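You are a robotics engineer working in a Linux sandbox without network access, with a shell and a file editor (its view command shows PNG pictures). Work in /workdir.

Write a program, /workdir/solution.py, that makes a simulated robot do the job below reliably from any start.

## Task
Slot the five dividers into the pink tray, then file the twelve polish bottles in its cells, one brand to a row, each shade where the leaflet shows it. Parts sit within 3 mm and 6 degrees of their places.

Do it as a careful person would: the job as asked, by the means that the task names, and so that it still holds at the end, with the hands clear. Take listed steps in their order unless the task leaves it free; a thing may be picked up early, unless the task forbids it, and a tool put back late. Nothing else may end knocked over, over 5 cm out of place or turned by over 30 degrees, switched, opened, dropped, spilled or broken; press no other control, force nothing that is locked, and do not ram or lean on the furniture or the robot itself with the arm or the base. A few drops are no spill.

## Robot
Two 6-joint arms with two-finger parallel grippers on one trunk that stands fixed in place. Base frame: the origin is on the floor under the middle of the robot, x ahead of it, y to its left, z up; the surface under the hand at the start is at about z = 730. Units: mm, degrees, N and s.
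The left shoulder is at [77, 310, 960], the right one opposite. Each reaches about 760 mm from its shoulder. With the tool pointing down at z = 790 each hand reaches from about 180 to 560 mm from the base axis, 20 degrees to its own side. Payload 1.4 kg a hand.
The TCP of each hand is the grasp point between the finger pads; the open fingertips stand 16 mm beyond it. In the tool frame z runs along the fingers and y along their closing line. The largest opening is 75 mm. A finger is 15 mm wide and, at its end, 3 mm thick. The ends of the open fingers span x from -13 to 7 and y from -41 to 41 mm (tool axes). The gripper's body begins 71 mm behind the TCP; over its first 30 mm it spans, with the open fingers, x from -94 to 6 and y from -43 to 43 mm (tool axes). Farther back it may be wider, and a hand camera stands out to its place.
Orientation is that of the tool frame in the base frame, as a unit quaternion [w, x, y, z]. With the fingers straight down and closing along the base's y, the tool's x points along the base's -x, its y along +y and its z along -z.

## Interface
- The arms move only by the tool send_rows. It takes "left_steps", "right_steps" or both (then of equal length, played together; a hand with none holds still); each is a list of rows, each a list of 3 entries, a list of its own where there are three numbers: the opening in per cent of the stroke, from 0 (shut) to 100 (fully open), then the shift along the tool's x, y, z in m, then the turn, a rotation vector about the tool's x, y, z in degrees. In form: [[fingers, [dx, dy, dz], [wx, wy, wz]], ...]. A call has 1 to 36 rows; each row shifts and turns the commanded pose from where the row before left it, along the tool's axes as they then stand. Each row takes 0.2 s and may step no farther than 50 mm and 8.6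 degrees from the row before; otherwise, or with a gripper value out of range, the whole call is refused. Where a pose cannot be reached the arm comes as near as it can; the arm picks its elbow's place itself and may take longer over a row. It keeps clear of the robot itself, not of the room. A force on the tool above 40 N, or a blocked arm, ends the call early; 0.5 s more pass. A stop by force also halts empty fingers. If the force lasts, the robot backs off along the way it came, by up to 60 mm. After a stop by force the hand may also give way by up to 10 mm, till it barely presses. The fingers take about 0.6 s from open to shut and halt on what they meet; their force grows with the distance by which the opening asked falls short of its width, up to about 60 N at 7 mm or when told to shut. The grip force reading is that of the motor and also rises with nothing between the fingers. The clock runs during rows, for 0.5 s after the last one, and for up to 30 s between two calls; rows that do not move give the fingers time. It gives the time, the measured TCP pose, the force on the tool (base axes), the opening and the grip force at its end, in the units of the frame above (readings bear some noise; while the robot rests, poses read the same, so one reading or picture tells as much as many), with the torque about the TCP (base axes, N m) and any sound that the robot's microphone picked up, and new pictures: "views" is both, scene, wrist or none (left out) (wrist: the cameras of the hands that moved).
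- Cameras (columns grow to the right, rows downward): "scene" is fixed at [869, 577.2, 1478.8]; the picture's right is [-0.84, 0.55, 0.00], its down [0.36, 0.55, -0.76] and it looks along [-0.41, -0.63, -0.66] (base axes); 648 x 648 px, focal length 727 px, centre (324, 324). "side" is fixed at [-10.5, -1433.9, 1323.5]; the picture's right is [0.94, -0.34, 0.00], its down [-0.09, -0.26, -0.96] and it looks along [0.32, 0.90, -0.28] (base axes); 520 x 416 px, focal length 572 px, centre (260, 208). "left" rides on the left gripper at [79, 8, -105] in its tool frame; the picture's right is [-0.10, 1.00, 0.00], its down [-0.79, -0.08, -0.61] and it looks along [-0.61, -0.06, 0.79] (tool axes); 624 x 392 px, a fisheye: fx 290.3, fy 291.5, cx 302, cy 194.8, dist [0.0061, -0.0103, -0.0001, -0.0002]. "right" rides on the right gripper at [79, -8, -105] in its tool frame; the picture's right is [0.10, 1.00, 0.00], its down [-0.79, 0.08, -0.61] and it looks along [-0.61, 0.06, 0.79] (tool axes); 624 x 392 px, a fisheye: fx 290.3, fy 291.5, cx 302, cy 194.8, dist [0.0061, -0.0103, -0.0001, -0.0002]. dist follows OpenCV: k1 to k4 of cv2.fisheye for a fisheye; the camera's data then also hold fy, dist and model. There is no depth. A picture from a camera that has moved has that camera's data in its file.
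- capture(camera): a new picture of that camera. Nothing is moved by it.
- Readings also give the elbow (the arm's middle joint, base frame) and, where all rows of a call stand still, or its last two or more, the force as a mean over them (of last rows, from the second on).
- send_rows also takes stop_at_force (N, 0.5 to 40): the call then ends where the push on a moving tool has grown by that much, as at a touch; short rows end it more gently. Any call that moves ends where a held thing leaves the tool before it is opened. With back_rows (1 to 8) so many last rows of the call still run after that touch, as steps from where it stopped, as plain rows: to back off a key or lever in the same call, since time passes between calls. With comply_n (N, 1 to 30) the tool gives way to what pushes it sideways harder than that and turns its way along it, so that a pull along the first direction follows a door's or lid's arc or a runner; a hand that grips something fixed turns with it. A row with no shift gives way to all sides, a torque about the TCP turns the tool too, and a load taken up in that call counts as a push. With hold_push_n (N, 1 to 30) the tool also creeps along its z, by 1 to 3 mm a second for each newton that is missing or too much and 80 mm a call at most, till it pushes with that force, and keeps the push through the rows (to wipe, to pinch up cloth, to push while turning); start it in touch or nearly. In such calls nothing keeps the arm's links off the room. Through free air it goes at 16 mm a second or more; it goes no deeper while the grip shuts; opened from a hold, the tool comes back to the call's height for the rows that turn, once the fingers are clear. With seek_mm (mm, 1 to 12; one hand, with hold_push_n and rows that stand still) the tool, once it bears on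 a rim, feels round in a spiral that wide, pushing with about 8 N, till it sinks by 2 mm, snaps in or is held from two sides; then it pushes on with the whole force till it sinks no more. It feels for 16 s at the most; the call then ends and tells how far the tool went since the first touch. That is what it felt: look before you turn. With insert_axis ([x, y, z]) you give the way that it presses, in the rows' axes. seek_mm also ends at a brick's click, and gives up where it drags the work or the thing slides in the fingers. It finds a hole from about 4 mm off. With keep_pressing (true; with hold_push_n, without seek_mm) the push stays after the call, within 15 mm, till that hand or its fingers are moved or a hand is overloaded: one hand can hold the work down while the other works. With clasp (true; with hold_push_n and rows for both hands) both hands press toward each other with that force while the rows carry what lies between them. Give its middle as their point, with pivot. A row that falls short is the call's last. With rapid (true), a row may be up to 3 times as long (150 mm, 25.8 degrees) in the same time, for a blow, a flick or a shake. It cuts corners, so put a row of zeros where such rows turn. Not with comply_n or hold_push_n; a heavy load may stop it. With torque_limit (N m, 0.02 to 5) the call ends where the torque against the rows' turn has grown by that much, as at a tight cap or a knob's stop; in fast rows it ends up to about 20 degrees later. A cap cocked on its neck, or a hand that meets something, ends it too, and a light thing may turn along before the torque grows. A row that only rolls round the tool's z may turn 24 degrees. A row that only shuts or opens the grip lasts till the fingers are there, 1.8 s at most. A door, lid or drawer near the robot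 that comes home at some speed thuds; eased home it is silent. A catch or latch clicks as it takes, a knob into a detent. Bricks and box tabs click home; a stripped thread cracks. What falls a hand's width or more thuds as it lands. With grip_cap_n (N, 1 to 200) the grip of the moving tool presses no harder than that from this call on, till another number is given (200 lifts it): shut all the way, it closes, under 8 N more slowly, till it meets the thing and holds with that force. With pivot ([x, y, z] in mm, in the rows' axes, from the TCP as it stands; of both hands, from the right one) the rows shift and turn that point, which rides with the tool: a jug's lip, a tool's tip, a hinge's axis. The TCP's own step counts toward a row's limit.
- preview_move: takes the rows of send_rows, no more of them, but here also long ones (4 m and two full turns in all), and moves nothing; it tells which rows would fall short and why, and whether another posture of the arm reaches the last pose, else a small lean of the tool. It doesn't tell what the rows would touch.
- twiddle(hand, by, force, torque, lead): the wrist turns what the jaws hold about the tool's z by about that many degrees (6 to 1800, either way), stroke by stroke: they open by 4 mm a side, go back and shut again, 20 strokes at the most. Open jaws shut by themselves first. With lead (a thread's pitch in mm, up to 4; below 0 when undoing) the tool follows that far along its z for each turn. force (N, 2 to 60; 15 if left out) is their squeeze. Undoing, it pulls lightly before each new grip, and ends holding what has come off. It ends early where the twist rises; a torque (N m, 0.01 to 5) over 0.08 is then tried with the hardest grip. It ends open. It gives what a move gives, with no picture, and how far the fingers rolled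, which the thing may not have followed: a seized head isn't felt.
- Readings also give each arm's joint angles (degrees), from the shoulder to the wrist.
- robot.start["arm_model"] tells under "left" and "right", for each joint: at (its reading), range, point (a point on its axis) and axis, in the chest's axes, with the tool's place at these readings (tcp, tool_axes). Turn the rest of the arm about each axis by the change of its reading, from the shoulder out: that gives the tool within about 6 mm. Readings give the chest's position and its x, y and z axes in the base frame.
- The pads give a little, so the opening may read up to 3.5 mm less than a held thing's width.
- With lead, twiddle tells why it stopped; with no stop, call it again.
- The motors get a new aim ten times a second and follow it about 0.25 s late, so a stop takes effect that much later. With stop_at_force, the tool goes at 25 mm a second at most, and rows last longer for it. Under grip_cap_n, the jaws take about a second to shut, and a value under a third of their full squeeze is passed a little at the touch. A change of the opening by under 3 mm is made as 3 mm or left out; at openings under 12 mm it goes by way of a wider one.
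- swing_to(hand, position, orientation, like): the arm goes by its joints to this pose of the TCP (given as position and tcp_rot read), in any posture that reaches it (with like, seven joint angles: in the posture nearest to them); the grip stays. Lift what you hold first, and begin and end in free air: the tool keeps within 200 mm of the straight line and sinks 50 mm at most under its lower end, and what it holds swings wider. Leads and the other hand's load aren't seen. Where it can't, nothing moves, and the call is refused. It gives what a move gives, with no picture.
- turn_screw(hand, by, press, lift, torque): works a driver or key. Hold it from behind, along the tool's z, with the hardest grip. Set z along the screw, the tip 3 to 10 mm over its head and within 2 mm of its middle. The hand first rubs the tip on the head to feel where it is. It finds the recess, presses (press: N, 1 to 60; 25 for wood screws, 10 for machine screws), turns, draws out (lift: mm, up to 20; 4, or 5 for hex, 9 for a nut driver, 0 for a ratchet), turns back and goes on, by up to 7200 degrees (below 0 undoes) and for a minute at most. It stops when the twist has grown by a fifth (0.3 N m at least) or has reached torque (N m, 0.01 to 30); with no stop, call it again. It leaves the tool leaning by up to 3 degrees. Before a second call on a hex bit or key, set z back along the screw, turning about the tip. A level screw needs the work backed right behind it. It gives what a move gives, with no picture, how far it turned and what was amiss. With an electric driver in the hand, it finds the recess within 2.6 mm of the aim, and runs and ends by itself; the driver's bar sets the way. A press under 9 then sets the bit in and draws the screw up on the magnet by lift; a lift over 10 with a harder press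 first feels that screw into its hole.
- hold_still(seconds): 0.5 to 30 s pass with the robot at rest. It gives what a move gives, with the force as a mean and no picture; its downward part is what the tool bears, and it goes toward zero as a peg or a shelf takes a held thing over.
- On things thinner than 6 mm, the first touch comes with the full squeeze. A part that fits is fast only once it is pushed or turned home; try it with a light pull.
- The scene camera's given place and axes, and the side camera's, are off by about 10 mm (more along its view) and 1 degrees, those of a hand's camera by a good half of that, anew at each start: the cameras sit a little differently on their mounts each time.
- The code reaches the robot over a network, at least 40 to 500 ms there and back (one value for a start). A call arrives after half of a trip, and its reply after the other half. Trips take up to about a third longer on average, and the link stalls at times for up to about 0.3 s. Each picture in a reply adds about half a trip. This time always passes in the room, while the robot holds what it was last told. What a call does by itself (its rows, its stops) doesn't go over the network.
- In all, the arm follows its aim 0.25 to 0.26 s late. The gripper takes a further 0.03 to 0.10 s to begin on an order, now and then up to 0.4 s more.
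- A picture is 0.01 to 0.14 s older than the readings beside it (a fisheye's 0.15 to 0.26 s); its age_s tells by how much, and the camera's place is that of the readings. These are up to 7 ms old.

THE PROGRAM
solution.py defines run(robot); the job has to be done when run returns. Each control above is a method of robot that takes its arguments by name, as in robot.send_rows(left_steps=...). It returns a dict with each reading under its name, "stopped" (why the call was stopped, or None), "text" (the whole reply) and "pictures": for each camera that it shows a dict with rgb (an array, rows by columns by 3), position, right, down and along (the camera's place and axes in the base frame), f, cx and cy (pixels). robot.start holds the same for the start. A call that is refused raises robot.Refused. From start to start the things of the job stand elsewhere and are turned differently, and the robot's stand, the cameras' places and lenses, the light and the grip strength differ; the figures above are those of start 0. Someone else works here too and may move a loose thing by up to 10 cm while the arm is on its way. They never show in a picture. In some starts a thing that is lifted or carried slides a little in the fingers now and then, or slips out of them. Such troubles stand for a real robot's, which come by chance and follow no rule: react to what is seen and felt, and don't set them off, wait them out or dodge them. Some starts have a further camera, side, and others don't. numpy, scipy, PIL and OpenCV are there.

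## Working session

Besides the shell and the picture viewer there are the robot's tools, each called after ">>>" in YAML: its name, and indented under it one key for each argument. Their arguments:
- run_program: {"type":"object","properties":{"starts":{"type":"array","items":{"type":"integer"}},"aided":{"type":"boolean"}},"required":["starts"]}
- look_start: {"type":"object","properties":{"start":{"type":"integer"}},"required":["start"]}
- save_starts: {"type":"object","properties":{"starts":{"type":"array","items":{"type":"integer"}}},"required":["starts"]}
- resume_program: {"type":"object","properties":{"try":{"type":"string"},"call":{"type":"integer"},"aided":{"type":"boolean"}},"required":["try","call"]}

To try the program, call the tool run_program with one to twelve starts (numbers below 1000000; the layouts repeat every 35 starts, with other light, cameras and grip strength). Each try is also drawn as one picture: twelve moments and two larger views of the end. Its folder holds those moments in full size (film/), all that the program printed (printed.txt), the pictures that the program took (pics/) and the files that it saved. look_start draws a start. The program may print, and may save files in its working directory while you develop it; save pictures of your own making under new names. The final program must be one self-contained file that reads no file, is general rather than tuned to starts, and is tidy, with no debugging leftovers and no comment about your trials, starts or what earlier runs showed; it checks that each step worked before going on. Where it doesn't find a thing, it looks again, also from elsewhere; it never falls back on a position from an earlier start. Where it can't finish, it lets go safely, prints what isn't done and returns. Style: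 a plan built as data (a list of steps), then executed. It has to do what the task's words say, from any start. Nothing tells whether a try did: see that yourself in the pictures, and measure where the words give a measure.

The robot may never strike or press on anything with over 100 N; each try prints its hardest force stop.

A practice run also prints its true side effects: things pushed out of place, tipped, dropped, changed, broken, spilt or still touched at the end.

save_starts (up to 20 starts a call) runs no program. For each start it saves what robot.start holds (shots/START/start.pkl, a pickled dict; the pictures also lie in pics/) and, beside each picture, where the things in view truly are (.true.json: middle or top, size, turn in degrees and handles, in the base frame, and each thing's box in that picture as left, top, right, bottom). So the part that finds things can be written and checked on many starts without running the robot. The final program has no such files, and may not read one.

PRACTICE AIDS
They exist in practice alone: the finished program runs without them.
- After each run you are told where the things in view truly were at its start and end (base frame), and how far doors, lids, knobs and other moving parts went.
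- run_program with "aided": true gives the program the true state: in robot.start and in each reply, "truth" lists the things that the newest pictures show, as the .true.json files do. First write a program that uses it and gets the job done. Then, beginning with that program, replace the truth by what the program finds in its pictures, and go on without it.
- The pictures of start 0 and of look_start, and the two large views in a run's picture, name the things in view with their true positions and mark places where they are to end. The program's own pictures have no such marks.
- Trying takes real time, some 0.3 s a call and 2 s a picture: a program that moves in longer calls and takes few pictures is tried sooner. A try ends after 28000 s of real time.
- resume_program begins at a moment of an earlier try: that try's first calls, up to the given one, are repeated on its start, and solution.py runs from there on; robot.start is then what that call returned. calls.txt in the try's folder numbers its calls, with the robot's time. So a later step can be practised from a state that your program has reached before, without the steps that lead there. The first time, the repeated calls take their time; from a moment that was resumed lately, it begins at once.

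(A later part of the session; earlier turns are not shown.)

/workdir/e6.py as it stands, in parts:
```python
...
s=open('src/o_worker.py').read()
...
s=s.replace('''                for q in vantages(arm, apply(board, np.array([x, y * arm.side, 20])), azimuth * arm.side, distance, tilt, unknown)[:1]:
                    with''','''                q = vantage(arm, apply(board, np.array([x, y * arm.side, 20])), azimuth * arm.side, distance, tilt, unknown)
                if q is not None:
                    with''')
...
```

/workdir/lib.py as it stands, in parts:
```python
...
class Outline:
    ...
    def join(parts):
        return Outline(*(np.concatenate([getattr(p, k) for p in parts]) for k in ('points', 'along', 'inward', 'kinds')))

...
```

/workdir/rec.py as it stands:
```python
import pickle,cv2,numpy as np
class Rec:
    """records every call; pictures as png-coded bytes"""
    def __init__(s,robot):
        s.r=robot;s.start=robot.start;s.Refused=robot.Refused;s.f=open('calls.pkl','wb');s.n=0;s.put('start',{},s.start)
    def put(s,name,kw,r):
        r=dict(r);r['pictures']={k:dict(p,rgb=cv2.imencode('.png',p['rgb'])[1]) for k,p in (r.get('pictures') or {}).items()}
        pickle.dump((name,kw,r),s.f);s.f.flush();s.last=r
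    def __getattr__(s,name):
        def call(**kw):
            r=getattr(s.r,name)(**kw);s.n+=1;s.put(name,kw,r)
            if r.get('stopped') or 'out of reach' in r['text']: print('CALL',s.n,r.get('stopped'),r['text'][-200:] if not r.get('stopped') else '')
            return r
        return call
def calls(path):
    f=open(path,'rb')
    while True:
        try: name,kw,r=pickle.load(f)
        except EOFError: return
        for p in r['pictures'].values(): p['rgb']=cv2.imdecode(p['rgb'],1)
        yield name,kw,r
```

>>> run_program:
  starts: [5,8,0,1,12,19]
  aided: true

```text
start 5: the program ran to its end; ended at 1652 s after 687 calls; force stops 0; side effects: none; picture: runs/026_start5/film.png
truly, at the start (base frame, mm): long divider middle [320.0, 20.0, 749.0], turned -90.0 degrees; long divider middle [357.0, 20.0, 749.0], turned -90.0 degrees; short divider middle [307.0, -150.0, 749.0], turned -90.0 degrees; short divider middle [340.0, -150.0, 749.0], turned -90.0 degrees; short divider middle [373.0, -150.0, 749.0], turned -90.0 degrees; polish bottle middle [515.0, -254.0, 776.0], turned -155.0 degrees; polish bottle middle [666.0, 58.0, 745.0], turned -134.0 degrees; polish bottle middle [658.0, -203.0, 745.0], turned 106.0 degrees; polish bottle middle [476.0, 186.0, 776.0], turned -58.0 degrees; polish bottle middle [387.0, 61.0, 778.0], turned 90.0 degrees; polish bottle middle [374.0, -299.0, 778.0], turned -88.0 degrees; polish bottle middle [530.0, 194.0, 778.0], turned 88.0 degrees; polish bottle middle [580.0, -412.0, 772.0], turned 13.0 degrees; polish bottle middle [643.0, -284.0, 766.0], turned -51.0 degrees; polish bottle middle [385.0, 166.0, 772.0], turned -87.0 degrees; polish bottle middle [501.0, -313.0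, 772.0], turned -8.0 degrees
truly, at the end (base frame, mm): long divider middle [483.0, -66.0, 753.0], turned -91.0 degrees; long divider middle [524.0, -66.0, 753.0], turned -91.0 degrees; short divider middle [504.0, -108.0, 753.0], turned 180.0 degrees; short divider middle [505.0, -25.0, 753.0], turned 179.0 degrees; short divider middle [504.0, -66.0, 753.0], turned 180.0 degrees; polish bottle middle [545.0, -5.0, 780.0], turned -91.0 degrees; polish bottle middle [544.0, -47.0, 780.0], turned -92.0 degrees; polish bottle middle [545.0, -88.0, 780.0], turned 86.0 degrees; polish bottle middle [543.0, -130.0, 780.0], turned -89.0 degrees; polish bottle middle [506.0, -6.0, 782.0], turned 57.0 degrees; polish bottle middle [504.0, -44.0, 782.0], turned -118.0 degrees; polish bottle middle [504.0, -87.0, 782.0], turned 43.0 degrees; polish bottle middle [502.0, -128.0, 782.0], turned 27.0 degrees; polish bottle middle [464.0, -5.0, 776.0], turned -90.0 degrees; polish bottle middle [462.0, -46.0, 776.0], turned -2.0 degrees; polish bottle middle [463.0, -86.0, 776.0], turned -1.0 degrees
Trouble: the grey is not where it was
All dividers and bottles are in their places.

start 8: the program ran to its end; ended at 1199 s after 442 calls; force stops 0; side effects: none; picture: runs/026_start8/film.png
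truly, at the start (base frame, mm): long divider middle [270.0, 70.0, 749.0], turned -90.0 degrees; long divider middle [307.0, 70.0, 749.0], turned -90.0 degrees; short divider middle [257.0, -100.0, 749.0], turned -90.0 degrees; short divider middle [290.0, -100.0, 749.0], turned -90.0 degrees; short divider middle [323.0, -100.0, 749.0], turned -90.0 degrees; polish bottle middle [466.0, -181.0, 776.0], turned 84.0 degrees; polish bottle middle [532.0, 144.0, 776.0], turned 50.0 degrees; polish bottle middle [612.0, -223.0, 770.0], turned -93.0 degrees; polish bottle middle [419.0, 215.0, 776.0], turned -11.0 degrees; polish bottle middle [353.0, 30.0, 778.0], turned -66.0 degrees; polish bottle middle [327.0, -359.0, 742.0], turned -6.0 degrees; polish bottle middle [510.0, 225.0, 778.0], turned -104.0 degrees; polish bottle middle [483.0, -369.0, 742.0], turned 14.0 degrees; polish bottle middle [513.0, -181.0, 772.0], turned -83.0 degrees; polish bottle middle [465.0, 181.0, 772.0], turned -88.0 degrees; polish bottle middle [575.0, -174.0, 766.0], turned -14.0 degrees
truly, at the end (base frame, mm): long divider middle [437.0, -9.0, 753.0], turned -89.0 degrees; long divider middle [477.0, -8.0, 753.0], turned -89.0 degrees; short divider middle [457.0, -50.0, 753.0], turned -179.0 degrees; short divider middle [456.0, 32.0, 753.0], turned 1.0 degrees; short divider middle [457.0, -8.0, 753.0], turned -179.0 degrees; polish bottle middle [467.0, -180.0, 776.0], turned 84.0 degrees; polish bottle middle [499.0, 15.0, 780.0], turned 94.0 degrees; polish bottle middle [496.0, -47.0, 782.0], turned -60.0 degrees; polish bottle middle [420.0, 216.0, 776.0], turned -11.0 degrees; polish bottle middle [354.0, 31.0, 778.0], turned -66.0 degrees; polish bottle middle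 [341.0, 208.0, 778.0], turned -138.0 degrees; polish bottle middle [511.0, 226.0, 778.0], turned -104.0 degrees; polish bottle middle [318.0, -211.0, 778.0], turned 124.0 degrees; polish bottle middle [514.0, -180.0, 772.0], turned -83.0 degrees; polish bottle middle [466.0, 182.0, 772.0], turned -88.0 degrees; polish bottle middle [575.0, -174.0, 766.0], turned -14.0 degrees
Trouble: the pink would not go in
Trouble: the pink would not go in
Trouble: the pink would not go in
Trouble: the pink is not where it was
Trouble: the pink is not where it was
Trouble: the pink is not where it was
Trouble: the pink is not where it was
Trouble: the pink is not where it was
debug stop

start 0: the program ran to its end; ended at 846 s after 319 calls; force stops 0; side effects: file red is still touched; picture: runs/026_start0/film.png
truly, at the start (base frame, mm): long divider middle [370.0, 70.0, 749.0], turned -90.0 degrees; long divider middle [407.0, 70.0, 749.0], turned -90.0 degrees; short divider middle [357.0, -100.0, 749.0], turned -90.0 degrees; short divider middle [390.0, -100.0, 749.0], turned -90.0 degrees; short divider middle [423.0, -100.0, 749.0], turned -90.0 degrees; polish bottle middle [672.0, -161.0, 770.0], turned 2.0 degrees; polish bottle middle [560.0, 125.0, 776.0], turned -5.0 degrees; polish bottle middle [553.0, -283.0, 776.0], turned -115.0 degrees; polish bottle middle [533.0, 198.0, 776.0], turned 99.0 degrees; polish bottle middle [470.0, 150.0, 778.0], turned -104.0 degrees; polish bottle middle [364.0, -259.0, 778.0], turned 21.0 degrees; polish bottle middle [561.0, 252.0, 778.0], turned -1.0 degrees; polish bottle middle [362.0, -206.0, 778.0], turned 114.0 degrees; polish bottle middle [644.0, -226.0, 772.0], turned -128.0 degrees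; polish bottle middle [470.0, 225.0, 772.0], turned -83.0 degrees; polish bottle middle [578.0, -226.0, 772.0], turned -130.0 degrees
truly, at the end (base frame, mm): long divider middle [489.0, -14.0, 753.0], turned -80.0 degrees; long divider middle [530.0, -7.0, 753.0], turned -80.0 degrees; short divider middle [503.0, 30.0, 753.0], turned 9.0 degrees; short divider middle [516.0, -51.0, 753.0], turned -170.0 degrees; short divider middle [510.0, -10.0, 753.0], turned -171.0 degrees; polish bottle middle [672.0, -160.0, 803.0], turned 2.0 degrees; polish bottle middle [547.0, 17.0, 780.0], turned -82.0 degrees; polish bottle middle [554.0, -24.0, 780.0], turned -83.0 degrees; polish bottle middle [533.0, 198.0, 776.0], turned 99.0 degrees; polish bottle middle [470.0, 150.0, 778.0], turned -104.0 degrees; polish bottle middle [364.0, -259.0, 778.0], turned 21.0 degrees; polish bottle middle [561.0, 252.0, 778.0], turned -1.0 degrees; polish bottle middle [362.0, -206.0, 778.0], turned 114.0 degrees; polish bottle middle [644.0, -226.0, 772.0], turned -128.0 degrees; polish bottle middle [470.0, 225.0, 772.0], turned -83.0 degrees; polish bottle middle [578.0, -226.0, 772.0], turned -130.0 degrees
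Trouble: the pink is not where it was
Trouble: the right arm has no free way
Trouble: the right arm has no free way
Trouble: the right arm has no free way
Trouble: the right arm has no free way
Trouble: the right arm has no free way
Trouble: the right arm has no free way
Trouble: the right arm has no free way
debug stop

start 1: the program ran to its end; ended at 1535 s after 602 calls; force stops 0; side effects: none; picture: runs/026_start1/film.png
truly, at the start (base frame, mm): long divider middle [370.0, 70.0, 749.0], turned -90.0 degrees; long divider middle [407.0, 70.0, 749.0], turned -90.0 degrees; short divider middle [357.0, -100.0, 749.0], turned -90.0 degrees; short divider middle [390.0, -100.0, 749.0], turned -90.0 degrees; short divider middle [423.0, -100.0, 749.0], turned -90.0 degrees; polish bottle middle [727.0, -210.0, 745.0], turned -92.0 degrees; polish bottle middle [704.0, -39.0, 745.0], turned -28.0 degrees; polish bottle middle [530.0, -278.0, 776.0], turned -38.0 degrees; polish bottle middle [540.0, 225.0, 776.0], turned -76.0 degrees; polish bottle middle [437.0, 19.0, 778.0], turned -170.0 degrees; polish bottle middle [448.0, -357.0, 742.0], turned 162.0 degrees; polish bottle middle [634.0, 263.0, 778.0], turned -91.0 degrees; polish bottle middle [565.0, -352.0, 772.0], turned 46.0 degrees; polish bottle middle [594.0, -271.0, 772.0], turned -116.0 degrees; polish bottle middle [433.0, 209.0, 772.0], turned 120.0 degrees; polish bottle middle [558.0, -190.0, 772.0], turned -69.0 degrees
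truly, at the end (base frame, mm): long divider middle [528.0, -5.0, 753.0], turned -69.0 degrees; long divider middle [489.0, -20.0, 753.0], turned -69.0 degrees; short divider middle [494.0, 26.0, 753.0], turned 21.0 degrees; short divider middle [509.0, -13.0, 753.0], turned -159.0 degrees; short divider middle [524.0, -51.0, 753.0], turned -159.0 degrees; polish bottle middle [525.0, 60.0, 780.0], turned -70.0 degrees; polish bottle middle [704.0, -39.0, 745.0], turned -28.0 degrees; polish bottle middle [553.0, -17.0, 780.0], turned -71.0 degrees; polish bottle middle [570.0, -55.0, 780.0], turned -67.0 degrees; polish bottle middle [487.0, 44.0, 782.0], turned 151.0 degrees; polish bottle middle [501.0, 5.0, 782.0], turned 39.0 degrees; polish bottle middle [516.0, -32.0, 782.0], turned -145.0 degrees; polish bottle middle [532.0, -70.0, 782.0], turned 65.0 degrees; polish bottle middle [450.0, 30.0, 776.0], turned -68.0 degrees; polish bottle middle [462.0, -8.0, 776.0], turned -159.0 degrees; polish bottle middle [476.0, -47.0, 776.0], turned -69.0 degrees
CALL 587 None ulder); short by 4.0 mm and 6.0 degrees)
right joints allow a turn about the tool's z of: [30.0, 0.0]
chest position: [-0.2, 0.1, 960.0]
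chest axes: [[1.0, 0.0, 0.0], [0.0, 1.0, 0.0], [0.0, 0.0, 1.0]]
Trouble: the right arm stopped short: out of reach
CALL 588 None lder); short by 10.0 mm and 0.0 degrees)
right joints allow a turn about the tool's z of: [30.0, 0.0]
chest position: [-0.2, 0.1, 960.0]
chest axes: [[1.0, 0.0, 0.0], [0.0, 1.0, 0.0], [0.0, 0.0, 1.0]]
Not in place: grey

start 12: the program ran to its end; ended at 1942 s after 759 calls; force stops 0; side effects: none; picture: runs/026_start12/film.png
truly, at the start (base frame, mm): long divider middle [370.0, 70.0, 749.0], turned -90.0 degrees; long divider middle [407.0, 70.0, 749.0], turned -90.0 degrees; short divider middle [357.0, -100.0, 749.0], turned -90.0 degrees; short divider middle [390.0, -100.0, 749.0], turned -90.0 degrees; short divider middle [423.0, -100.0, 749.0], turned -90.0 degrees; polish bottle middle [720.0, -154.0, 746.0], turned 82.0 degrees; polish bottle middle [652.0, 55.0, 776.0], turned -14.0 degrees; polish bottle middle [729.0, -247.0, 746.0], turned -62.0 degrees; polish bottle middle [553.0, 241.0, 776.0], turned 109.0 degrees; polish bottle middle [462.0, -11.0, 778.0], turned -91.0 degrees; polish bottle middle [388.0, -338.0, 772.0], turned -39.0 degrees; polish bottle middle [642.0, 225.0, 778.0], turned 167.0 degrees; polish bottle middle [517.0, -349.0, 772.0], turned -17.0 degrees; polish bottle middle [580.0, -286.0, 772.0], turned -142.0 degrees; polish bottle middle [435.0, 232.0, 772.0], turned -173.0 degrees; polish bottle middle [707.0, -285.0, 743.0], turned 1.0 degrees
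truly, at the end (base frame, mm): long divider middle [547.0, -15.0, 753.0], turned -91.0 degrees; long divider middle [506.0, -15.0, 753.0], turned -91.0 degrees; short divider middle [527.0, 26.0, 753.0], turned -1.0 degrees; short divider middle [526.0, -15.0, 753.0], turned 179.0 degrees; short divider middle [526.0, -56.0, 753.0], turned 179.0 degrees; polish bottle middle [569.0, 46.0, 780.0], turned 87.0 degrees; polish bottle middle [568.0, 4.0, 780.0], turned -93.0 degrees; polish bottle middle [568.0, -36.0, 780.0], turned 91.0 degrees; polish bottle middle [567.0, -77.0, 780.0], turned 92.0 degrees; polish bottle middle [528.0, 45.0, 782.0], turned 147.0 degrees; polish bottle middle [527.0, 4.0, 782.0], turned -100.0 degrees; polish bottle middle [526.0, -37.0, 782.0], turned 151.0 degrees; polish bottle middle [527.0, -78.0, 782.0], turned 12.0 degrees; polish bottle middle [485.0, 46.0, 776.0], turned -90.0 degrees; polish bottle middle [485.0, 7.0, 776.0], turned -92.0 degrees; polish bottle middle [486.0, -37.0, 776.0], turned 178.0 degrees
Trouble: the red is not where it was
Trouble: the red is not where it was
Trouble: the red is not where it was
Trouble: the red is not where it was
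All dividers and bottles are in their places.

start 19: the program ran to its end; ended at 1324 s after 576 calls; force stops 0; side effects: none; picture: runs/026_start19/film.png
truly, at the start (base frame, mm): long divider middle [320.0, 170.0, 749.0], turned -90.0 degrees; long divider middle [357.0, 170.0, 749.0], turned -90.0 degrees; short divider middle [307.0, 0.0, 749.0], turned -90.0 degrees; short divider middle [340.0, 0.0, 749.0], turned -90.0 degrees; short divider middle [373.0, 0.0, 749.0], turned -90.0 degrees; polish bottle middle [548.0, -95.0, 776.0], turned -142.0 degrees; polish bottle middle [407.0, 13.0, 776.0], turned -7.0 degrees; polish bottle middle [531.0, -152.0, 776.0], turned 163.0 degrees; polish bottle middle [490.0, 325.0, 776.0], turned -76.0 degrees; polish bottle middle [394.0, 208.0, 778.0], turned -138.0 degrees; polish bottle middle [360.0, -165.0, 778.0], turned -63.0 degrees; polish bottle middle [540.0, 320.0, 778.0], turned 81.0 degrees; polish bottle middle [668.0, -202.0, 742.0], turned 89.0 degrees; polish bottle middle [645.0, -112.0, 755.0], turned 168.0 degrees; polish bottle middle [436.0, 307.0, 772.0], turned 22.0 degrees; polish bottle middle [602.0, -149.0, 772.0], turned 42.0 degrees
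truly, at the end (base frame, mm): long divider middle [519.0, 83.0, 753.0], turned -90.0 degrees; long divider middle [479.0, 83.0, 753.0], turned 90.0 degrees; short divider middle [499.0, 42.0, 753.0], turned 0.0 degrees; short divider middle [499.0, 82.0, 753.0], turned 0.0 degrees; short divider middle [499.0, 123.0, 753.0], turned 0.0 degrees; polish bottle middle [540.0, 144.0, 780.0], turned 89.0 degrees; polish bottle middle [540.0, 102.0, 780.0], turned -90.0 degrees; polish bottle middle [540.0, 61.0, 780.0], turned 90.0 degrees; polish bottle middle [541.0, 20.0, 780.0], turned -94.0 degrees; polish bottle middle [500.0, 144.0, 782.0], turned -67.0 degrees; polish bottle middle [499.0, 103.0, 782.0], turned -17.0 degrees; polish bottle middle [498.0, 62.0, 782.0], turned 66.0 degrees; polish bottle middle [499.0, 22.0, 782.0], turned -94.0 degrees; polish bottle middle [457.0, 145.0, 776.0], turned -90.0 degrees; polish bottle middle [457.0, 103.0, 776.0], turned 93.0 degrees; polish bottle middle [457.0, 62.0, 776.0], turned -1.0 degrees
Trouble: the green would not go in
All dividers and bottles are in their places.
```

```bash
cd /workdir && export OMP_NUM_THREADS=1 OPENBLAS_NUM_THREADS=1 && cat > ev.py <<'E'
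"""evaluate pasted end truths or the last recorded truths of aided runs: errors of bottles against the dividers' grid"""
import sys,glob,pickle,numpy as np
from rec import calls
def wrap(a,p): return (a+p/2)%p-p/2
def judge(T):
    D=[t for t in T if 'divider' in t['name']];B=[t for t in T if 'bottle' in t['name']]
    c=np.mean([t['centre'][:2] for t in D],0);Lg=[t for t in D if 'long' in t['name']];S=[t for t in D if 'short' in t['name']]
    yaw=np.mean([wrap(t['yaw']-90,180) for t in Lg]*2+[wrap(t['yaw'],180) for t in S]);a=np.radians(yaw);R=np.array([[np.cos(a),-np.sin(a)],[np.sin(a),np.cos(a)]]);o=[]
    for t in B:
        p=(np.array(t['centre'][:2])-c)@R;k=np.round(p/41+[0,.5]);e=p-(k*41-[0,20.5]);h=t['size'][2]
        if abs(k[0])>1 or not -1<=k[1]<=2: o.append((9,9,'OUT'));continue
        y=0 if h==84 else wrap(t['yaw']-yaw-90,180 if h==80 else 90)
        o.append((-k[0],-k[1],'%.1f%s%s'%(np.linalg.norm(e),'' if h==84 else '/%.0f'%y,'T%d'%t['tilt'] if abs(t['tilt'])>1 else '')))
    return '%dd %db yaw %.0f: '%(len(D),len(B),yaw)+' '.join(x[2] for x in sorted(o))
if __name__=='__main__':
  for d in sorted(glob.glob('runs/%s_start*'%sys.argv[1])):
    hist=[(n,r['truth']) for n,(nm,k,r) in enumerate(calls(d+'/calls.pkl')) if isinstance(r,dict) and r.get('truth')]
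    pickle.dump(hist,open('cache/truth_%s.pkl'%d[5:],'wb'))
    T=[]
    for n,t in hist[::-1][:4]:
        T+=[x for x in t if 'centre' in x and not any(np.linalg.norm(np.array(x['centre'])-u['centre'])<8 and x['name']==u['name'] for u in T)]
    print(d[5:],judge(T))
E
python3 ev.py 026; ./lg 026_start8 | awk '/faces pink/&&!f{f=1} f{print; n++} n>40{exit}' | grep -v " look " | cut -c1-150
```

```text
026_start0 5d 12b yaw 10: 0.5/-2 0.6/-3 OUT OUT OUT OUT OUT OUT OUT OUT OUT OUT
026_start1 5d 11b yaw 21: 0.5/-1 1.4/-2 0.9/2 0.8 1.6 0.3 1.2 1.5/1 1.2/0 2.0/0 OUT
026_start12 5d 11b yaw -1: 0.6/-2 0.8/-2 1.0/2 0.7/3 1.6 1.5 1.5 2.3 1.9/1 1.1/-1 2.4/-1
026_start19 5d 11b yaw 0: 0.1/-1 1.1/0 1.1/0 1.5/-4 1.0 0.1 1.0 0.9 1.3/0 1.0/3 1.0/-1
026_start5 5d 11b yaw -1: 0.8/-0 1.5/-1 0.8/-3 2.2/2 1.8 1.7 0.4 1.3 0.8/1 1.5/-1 0.3/-0
026_start8 5d 11b yaw 1: 2.9/3 18.7/29T72 OUT OUT OUT OUT OUT OUT OUT OUT OUT
218 faces pink 179.3 weight 5.0 3
218 MOVE pink right 2.5 grip [2.8 0.5 72.1] [-0.6 -0.1 -0.8] to [507.2 -33.4 740] [0 0 1]
220 recognise pink [0.1 -0.5 0 0 0 0] 0.62 115
221 take pink miss [0.5 0.2 -0.3 0 0.1 0] q [7.7 51.2 76.3 18.1 88.4 -2.2]
222 width 17.1/18.0
225 held [0.3 -0.4 -2.5 0.2 3 -0.1] 0.71 82 w 17.1
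225 over [8.2 1.9 -1 6.7 1.6 -1.1]
227 held [0.1 0 0.1 0 0.1 0] 0.67 82 w 17.1
227 over [0.9 -1.6 -2.1 0.8 -1.6 -2.1]
229 held [0 0.2 0 0 0 0] 0.63 55 w 17.1
229 down 1 [0.2 0.7 0.8 0.1 0.7 0.8] felt [0.8 0.6 0.1]
232 recognise pink [5.4 1.8 -2.1 1 -0.9 0] 0.51 88
232 MOVE pink right 2.1 grip [0.5 2.8 72.1] [-0.1 -0.6 -0.8] to [508.5 -28.9 740] [0 0 1]
234 recognise pink [-1.8 -0.9 0.8 -0.9 0.7 0] 0.56 90
235 take pink miss [-0.4 0.1 0.2 0.2 0 0.2] q [25.2 46.7 80 31.2 61.6 -49.6]
236 width 17.2/18.0
239 held [-0.9 0.1 -0.4 -0.2 4.2 0.1] 0.67 83 w 17.2
239 over [0.7 5.8 -1.6 0.1 3.9 -1.7]
241 held [0 -0.1 -0.1 0 0.1 0] 0.62 84 w 17.2
241 down 1 [-4.1 -2 24.1 -3.9 -1.4 24.1] felt [-2.6 -3.6 23]
244 held [0 0 -0.1 0 0.1 0] 0.60 84 w 17.2
244 down 1 [-4.2 -6.6 24.7 -3.6 -6.1 24.6] felt [-4.9 -5.1 25]
247 held [0 -0.1 0 0 0 0] 0.57 84 w 17.2
247 down 1 [-4 -2.3 24 -3.6 -1.6 24] felt [-4.1 -2.4 23.8]
250 held [0.1 0 -0.1 0 0 0] 0.60 84 w 17.2
250 down 1 [-3.9 -4.4 24.4 -3.3 -3.7 24.4] felt [-4 -4.4 24.4]
253 held [0 -0.1 0 0 0 0] 0.69 58 w 17.2
253 down 1 [3.2 3.9 1.3 3.3 3.8 1.3] felt [3 2.5 1.7]
```

```bash
cd /workdir && wc -l src/*.py && ls runs | tail -12
```

```text
   180 src/a_geometry.py
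   155 src/b_view.py
   115 src/c_board.py
    82 src/d_hand.py
   165 src/e_arm.py
   134 src/f_table.py
    49 src/g_solids.py
    93 src/h_things.py
    98 src/i_divider.py
   218 src/j_bottle.py
    76 src/k_leaflet.py
   111 src/l_search.py
   146 src/m_space.py
   169 src/n_scene.py
   381 src/o_worker.py
  2172 total
024_start26
024_start4
024_start5
024_start8
025_start17
025_start26
026_start0
026_start1
026_start12
026_start19
026_start5
026_start8
```

```bash
cd /workdir && cat src/o_worker.py
```

```text
# ------------------------------------------------------------------ working

TOUR = (((-70, -70), 75, 290, 5), ((-60, -190), 10, 360, 5), ((20, -330), -35, 300, 10),
        ((190, -250), -10, 330, 15), ((140, -30), 45, 300, 15), ((270, -90), 0, 320, 30))
OTHER_TOUR = (((-150, -120), 30, 260, 0), ((-110, -300), -20, 260, 0), ((60, -400), -60, 260, 10), ((230, -300), -40, 260, 25),
              ((210, -130), 20, 240, 30), ((60, -20), 15, 240, 10))


class Worker:
    """Looks at the table and moves things on it, one arm at a time."""

    def __init__(self, robot):
        self.robot, self.table = robot, Table(robot)
        self.arms = [Arm(robot, name) for name in SIDES]
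        self.scene = self.busy = self.held = self.hold = None

    # ---- getting about

    def travel(self, arm, q, opening, solids, load=()):
        if self.busy not in (None, arm):
            self.park(solids)
        self.busy = arm
        stations = route(arm, q, max(opening, 0), solids, load)
        if stations is None:
            raise Mishap(f'the {arm.name} arm has no free way')
        arm.swing(stations, opening)

    def park(self, solids):
        if self.busy:
            self.travel(self.busy, rest_joints(self.busy), self.busy.opening, solids)
            self.busy = None

    @contextmanager
    def carefully(self):
        """After a mishap, raise a hand that was stopped and set anew what its rows count from."""
        try:
            yield
        except Mishap as mishap:
            print('Trouble:', mishap)
            tripped(self,mishap) #DBG
            for arm in self.arms:
                if arm.adrift:
                    with suppress(Mishap):
                        arm.glide(raised(arm.pose, HOVER), pace=8)
                    with suppress(Mishap):
                        arm.jump(np.clip(arm.q, SAFE_LOW, SAFE_HIGH))

    # ---- looking

    def look(self, arm):
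        self.table.ridges = self.scene.ridges(self.held)
        view = self.table.look(arm)
        self.remember([view])
        log('look',arm.name,'b%.2f t%.2f'%(view.match['board'].share,view.match['tray'].share),'trim',difference(arm.pose,arm.pose_at(arm.link)),'tray',difference(self.table.tray,self.table.board)[[0,1,5]]) #DBG
        return view

    def remember(self, views):
        self.scene.follow_tray()
        for thing in self.scene.things:
            if thing.pose is not None and thing is not self.held:
                thing.views = closest(thing.views + [view for view in views if view.placed], thing.middle, 8)

    def tour(self, stops):
        """Views from high over the table, by both arms; a stop is a point on the board and how to look at it."""
        board, views = self.table.board, []
        unknown = [block([-900, -900, -100], [900, 900, 94]).placed(board), block([230, -900, 0], [900, 900, 300]).placed(board)]
        for arm in sorted(self.arms, key=lambda arm: arm is not self.busy):
            pictures = []
            for (x, y), azimuth, distance, tilt in stops:
                q = vantage(arm, apply(board, np.array([x, y * arm.side, 20])), azimuth * arm.side, distance, tilt, unknown)
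                if q is not None:
                    with self.carefully():
                        self.travel(arm, q, STROKE, self.scene.solids() if self.scene else unknown)
                        pictures.append((self.table.capture(arm.name), arm.link))
            if pictures and not arm.errors.records:
                arm.mount = fit_mount([view for view, _ in pictures], arm.mount)
            views += [self.table.place_by_hand(view, arm, q) for view, q in pictures]
        return [view for view in views if view.placed]

    def recognise(self, thing, views, pose=None):
        """Fit a thing's pose to views; tells whether they show it there, or too little of that place to deny it."""
        pose = thing.pose if pose is None else pose
        fitted, match = thing.shape.fit(pose, [self.scene.sight(thing, pose, view) for view in views], self.table)
        log('recognise',thing.name,difference(fitted,pose),'%.2f'%match.share,match.expected) #DBG
        if match.share > 0.25:
            thing.pose = fitted
        return match.share > 0.25 or match.expected < 25

    def confirm(self, thing, views):
        if not self.recognise(thing, views):
            thing.missed.append(thing.pose)
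            thing.pose = None
            raise Mishap(f'the {thing.name} is not where it was')

    def find_things(self, views):
        """Search fresh views for the things that are missing, and for the loose ones that they don't show where they were."""
        scene, table = self.scene, self.table
        scene.follow_tray()
        for thing in scene.things:
            if thing.pose is None and thing.missed and table.in_tray(thing.missed[-1][:3, 3]):
                self.recognise(thing, closest(views, thing.missed[-1][:3, 3]), thing.missed[-1])
        sought = [thing for thing in scene.things if thing.pose is None
                  or not (table.in_tray(thing.middle) or self.recognise(thing, closest(views, thing.middle)))]
        dividers = [thing for thing in sought if thing in scene.dividers]
        known = [solid for thing in scene.dividers if thing not in sought for solid in thing.solids]
        poses = find_bottles([thing.name for thing in sought if thing not in dividers], views, table, scene.sheet,
                             {thing.name: thing.missed for thing in scene.bottles})
        poses.update(zip([thing.name for thing in dividers], find_dividers(views, table, [thing.shape for thing in dividers], known)))
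        for thing in sought:
            if poses.get(thing.name) is not None:
                thing.pose, thing.views, thing.examined = poses[thing.name], [], False
            log('found',thing.name,None if poses.get(thing.name) is None else (thing.middle,thing.pose[:3,2])) #DBG
        self.remember(views)

    def search(self, thing):
        """Look all over the table for a thing, and again from elsewhere; tells whether it was found."""
        views = []
        for stops in (TOUR, OTHER_TOUR):
            views += self.tour(stops)
            self.find_things(views)
            if thing.pose is not None:
                return True
        return False

    def circle(self, point, swings, distance, tilt, screens=()):
        """Views of a point, by the nearer arm and then by the other, from directions swung aside from the arms' own."""
        solids = self.scene.solids()
        for arm in sorted(self.arms, key=lambda arm: np.linalg.norm(point - shoulder(arm.side)) - 60 * (arm is self.busy)):
            for swing in swings:
                q = vantage(arm, point, bearing(point - shoulder(arm.side)) + swing, distance, tilt, solids, screens)
                if q is not None:
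                    self.travel(arm, q, STROKE, solids)
                    yield self.look(arm)

    def examine(self, thing):
        """Look at a thing from several sides, to tell just how it lies or how its flat faces are turned."""
        views, point = [], apply(thing.pose, LIQUID_HEIGHT * Z)
        for view in self.circle(point, (-50, 0, 50), 170, 15, self.scene.screens(thing)):
            views.append(view)
            if len(views) >= 3:
                self.confirm(thing, views)
                if not self.scene.has_faces(thing):
                    break
                sights = [self.scene.sight(thing, thing.pose, view) for view in thing.views]
                thing.pose, weight = thing.shape.fit_faces(thing.pose, sights)
                log('faces',thing.name,'%.1f'%bearing(thing.pose[:3,0]),'weight %.1f'%weight,len(views)) #DBG
                if weight > 4.5:
                    break
        thing.examined = True

    # ---- handling

    def grasps(self, move):
        return max(0.6, move.grip.width - 5) < move.arm.width < move.grip.width + 4

    def hover(self, move):
        pose = raised(move.thing.pose @ move.grip.taking, HOVER)
        self.travel(move.arm, move.arm.joints_for(pose), move.grip.opening, self.scene.solids())
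        return self.look(move.arm)

    def take(self, move):
        """Shut the fingers on a thing; tells whether it was where the move had been planned for."""
        thing, arm, grip, planned = move.thing, move.arm, move.grip, move.thing.pose
        view = self.hover(move)
        if thing is not self.scene.tray and not self.recognise(thing, [view]):
            self.examine(thing)
            self.hover(move)
        goal = thing.pose @ grip.taking
        thing.examined &= np.linalg.norm(thing.middle - apply(planned, thing.shape.middle)) < 5
        if np.linalg.norm(difference(thing.pose, planned)) > 5 or np.isinf(strain(arm.joints_for(goal))):
            return False
        for _ in range(3):
            arm.glide(raised(goal, HOVER / 2), goal, pace=6)
            miss = difference(inverse(goal) @ arm.pose, np.eye(4))
            log('take',thing.name,'miss',miss,'q',arm.q) #DBG
            if np.all(np.abs(miss[:3]) < (3.5, 3, 3)):
                break
            arm.glide(raised(goal, HOVER), pace=7)
        else:
            thing.examined = False
            raise Mishap(f'the fingers did not get round the {thing.name}')
        self.hold = inverse(grip.holding @ nudged(np.eye(4), miss * [1, 0, 1, 0, 1, 0]))
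        arm.set_fingers(0)
        log('width %.1f/%.1f'%(arm.width,grip.width)) #DBG
        if not self.grasps(move):
            self.release(move)
            thing.examined = False
            raise Mishap(f'the fingers missed the {thing.name}')
        self.held, arm.load = thing, thing.shape.weight
        return True

    def release(self, move):
        self.held, move.arm.load = None, 0.0
        move.arm.set_fingers(move.grip.opening)
        move.arm.glide(raised(move.arm.pose, HOVER), pace=7)

    def watch(self, arm):
        """Look at the held thing and at what lies below it."""
        view = self.look(arm)
        pose = view.tool @ self.hold
        pose, match = self.held.shape.fit_held(pose, self.scene.sight(self.held, pose, view))
        log('held',difference(inverse(view.tool)@pose@inverse(self.hold),np.eye(4)),'%.2f'%match.share,match.expected,'w %.1f'%arm.width) #DBG
        if match.share > 0.25:
            self.hold = inverse(view.tool) @ pose
        return view

    def way_to(self, move, place):
        """A function that gives the held thing's stages down to a place; those in the tray go along with it."""
        table, local = self.table, inverse(self.table.tray) @ place
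        if table.in_tray(place[:3, 3]):
            return lambda: move.thing.shape.way_in(table.tray @ local, move.grip)
        return lambda: move.thing.shape.way_down(place)

    def miss(self, arm, stage):
        """How far the held thing's ends are from where a stage ends, along the axes of that pose."""
        ends = self.held.shape.ends
        return apply(inverse(stage.poses[-1]) @ arm.pose @ self.hold, ends) - ends

    def bring(self, move, way):
        """Carry the held thing over a place and let it down there, aiming anew from each picture."""
        thing, arm = move.thing, move.arm
        load = [carried(self.hold, solid.balls()) for solid in thing.shape.solids]
        for _ in range(3):
            self.travel(arm, arm.joints_for(way()[0].poses[-1] @ inverse(self.hold)), 0, self.scene.solids(thing), load)
            self.watch(arm)
            log('over',self.miss(arm,way()[0]).ravel()) #DBG
            if np.all(np.abs(self.miss(arm, way()[0])) < way()[0].tolerance):
                break
        else:
            raise Mishap(f'the {thing.name} could not be brought over its place')
        drift = np.zeros(3)
        for attempt in range(7):
            for k in range(1, len(way())):
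                arm.glide(*(way()[k].poses @ shift(-drift) @ inverse(self.hold)), pace=4)
                felt = self.miss(arm, way()[k]).mean(0)
                if way()[k].seen:
                    self.watch(arm)
                miss = self.miss(arm, way()[k])
                log('down',k,miss.ravel(),'felt',felt) #DBG
                if np.linalg.norm(miss / way()[k].tolerance, axis=1).max() > 1 + 0.06 * attempt:
                    drift += way()[k].seen * np.clip(felt / 3, -0.7, 0.7) * [1, 1, 0]
                    break
            else:
                return
            arm.glide(raised(arm.pose, way()[0].poses[-1][2, 3] - (arm.pose @ self.hold)[2, 3]), pace=7)
            if not way()[k].seen:
                self.watch(arm)
        raise Mishap(f'the {thing.name} would not go in')

    def draw_tray(self, move):
        if self.take(move):
            move.arm.glide(move.target @ inverse(self.hold), pace=3)
            pose = move.arm.pose @ self.hold
            self.table.tray = flat_pose(*pose[:2, 3], BOARD_TOP, bearing(pose[:3, 0]))
            self.scene.follow_tray(drawn=True)
            self.release(move)
            self.look(move.arm)

    def carry(self, move):
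        """Take a thing to its target, or else back to where it was, and see how it came to rest."""
        thing, arm = move.thing, move.arm
        onward = self.way_to(move, move.target)
        if not self.take(move):
            return
        for way in (onward, onward, self.way_to(move, thing.pose)):
            with self.carefully():
                if (arm.pose @ self.hold)[2, 3] < thing.pose[2, 3] + HOVER / 2:
                    arm.glide(raised(arm.pose, HOVER), pace=7)
                self.bring(move, way)
                break
            if not self.grasps(move):
                thing.missed.append(thing.pose)
                self.held, thing.pose, arm.load = None, None, 0.0
                raise Mishap(f'the {thing.name} slipped out of the fingers')
        thing.pose, thing.views = arm.pose @ self.hold, []
        self.release(move)
        thing.examined = self.table.in_tray(thing.middle)
        if not self.recognise(thing, [self.look(arm)]):
            self.examine(thing)

    # ---- the steps of the job; each tells whether it was seen to have worked

    def pursue(self, thing, is_done):
        """Move a thing, and what is in its way, till it is seen to be as it should."""
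        for _ in range(14):
            if is_done(thing) or thing.pose is None and not self.search(thing):
                break
            with self.carefully():
                move = self.prepare(thing)
                if move is None:
                    break
                if move.thing is not thing and self.scene.is_unclear(move.thing):
                    self.examine(move.thing)
                elif not is_done(thing):
                    log('MOVE',move.thing.name,move.arm.name,'%.1f'%move.cost,'grip',move.grip.holding[:3,3],move.grip.holding[:3,2],'to',move.target[:3,3],move.target[:3,2]) #DBG
                    (self.draw_tray if move.thing is self.scene.tray else self.carry)(move)
        log('DONE' if is_done(thing) else 'FAILED',is_done.__name__,thing.name,thing.pose is not None and np.array(self.scene.misplacement(thing))) #DBG
        return is_done(thing)

    def prepare(self, thing):
        if self.scene.is_unclear(thing):
            self.examine(thing)
        return self.scene.next_move(thing)

    def stand_up(self, things):
        return all([self.pursue(thing, self.scene.is_standing) for thing in things])

    def put_in_place(self, things):
        return all([self.pursue(thing, self.scene.is_seated) for thing in things])

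    def check(self, things):
        """Look at the tray from several sides, and put right what isn't in its place."""
        for _ in range(3):
            views = []
            with self.carefully():
                views += self.circle(self.table.tray[:3, 3] + 60 * Z, (-25, 25), 190, 0)
            for thing in things:
                if thing.pose is not None and self.table.in_tray(thing.middle):
                    with self.carefully():
                        self.confirm(thing, [view for view in views if view.has_tray])
            amiss = [thing for thing in things if not self.scene.is_seated(thing)]
            log('CHECK',[t.name for t in amiss],[v.has_tray for v in views],np.array([self.scene.misplacement(t)[0] for t in things if t.pose is not None]).T) #DBG
            if not amiss or not self.put_in_place(amiss):
                return not amiss
        return True

    def survey(self):
        """Find the tray, the leaflet and the things; tells whether the leaflet could be read."""
        for arm in sorted(self.arms, key=lambda arm: -arm.side * arm.pose[1, 3]):
            with self.carefully():
                arm.jump(rest_joints(arm))
        if not self.table.locate(View(self.robot.start['pictures']['scene'])):
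            self.table.locate(self.table.capture('scene'))
        views = []
        for stops in (TOUR, OTHER_TOUR):
            views += self.tour(stops)
            sheet = LEAFLET.find(views, self.table.board)
            rows = sheet is not None and LEAFLET.read(views, sheet)
            if rows:
                self.scene = Scene(self.table, self.arms, sheet, rows)
                self.find_things(views)
                self.scene.note_feet()
                return True
        return False

    def withdraw(self):
        for _ in range(2):
            with self.carefully():
                self.park(self.scene.solids() if self.scene else [])


@dataclass
class Step:
    """One entry of the plan; the job can't go on after a vital step that failed."""
    action: object
    things: list
    vital: bool = False


def make_plan(dividers, bottles):
    return [*(Step(Worker.put_in_place, [divider], vital=True) for divider in dividers),
            Step(Worker.check, dividers, vital=True),
            Step(Worker.stand_up, bottles),
            *(Step(Worker.put_in_place, [bottle]) for bottle in bottles),
            Step(Worker.check, bottles)]


def run(robot):
    robot = debug(robot) #DBG
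    worker = Worker(robot)
    if worker.survey():
        scene = worker.scene
        for step in make_plan(scene.dividers, scene.bottles):
            if not step.action(worker, step.things) and step.vital:
                break
        left = [thing.name for thing in scene.things if not scene.is_seated(thing)]
        print('Not in place: ' + ', '.join(left) if left else 'All dividers and bottles are in their places.')
    else:
        print('Nothing is done: the leaflet could not be read.')
    worker.withdraw()
    finish(worker) #DBG
```

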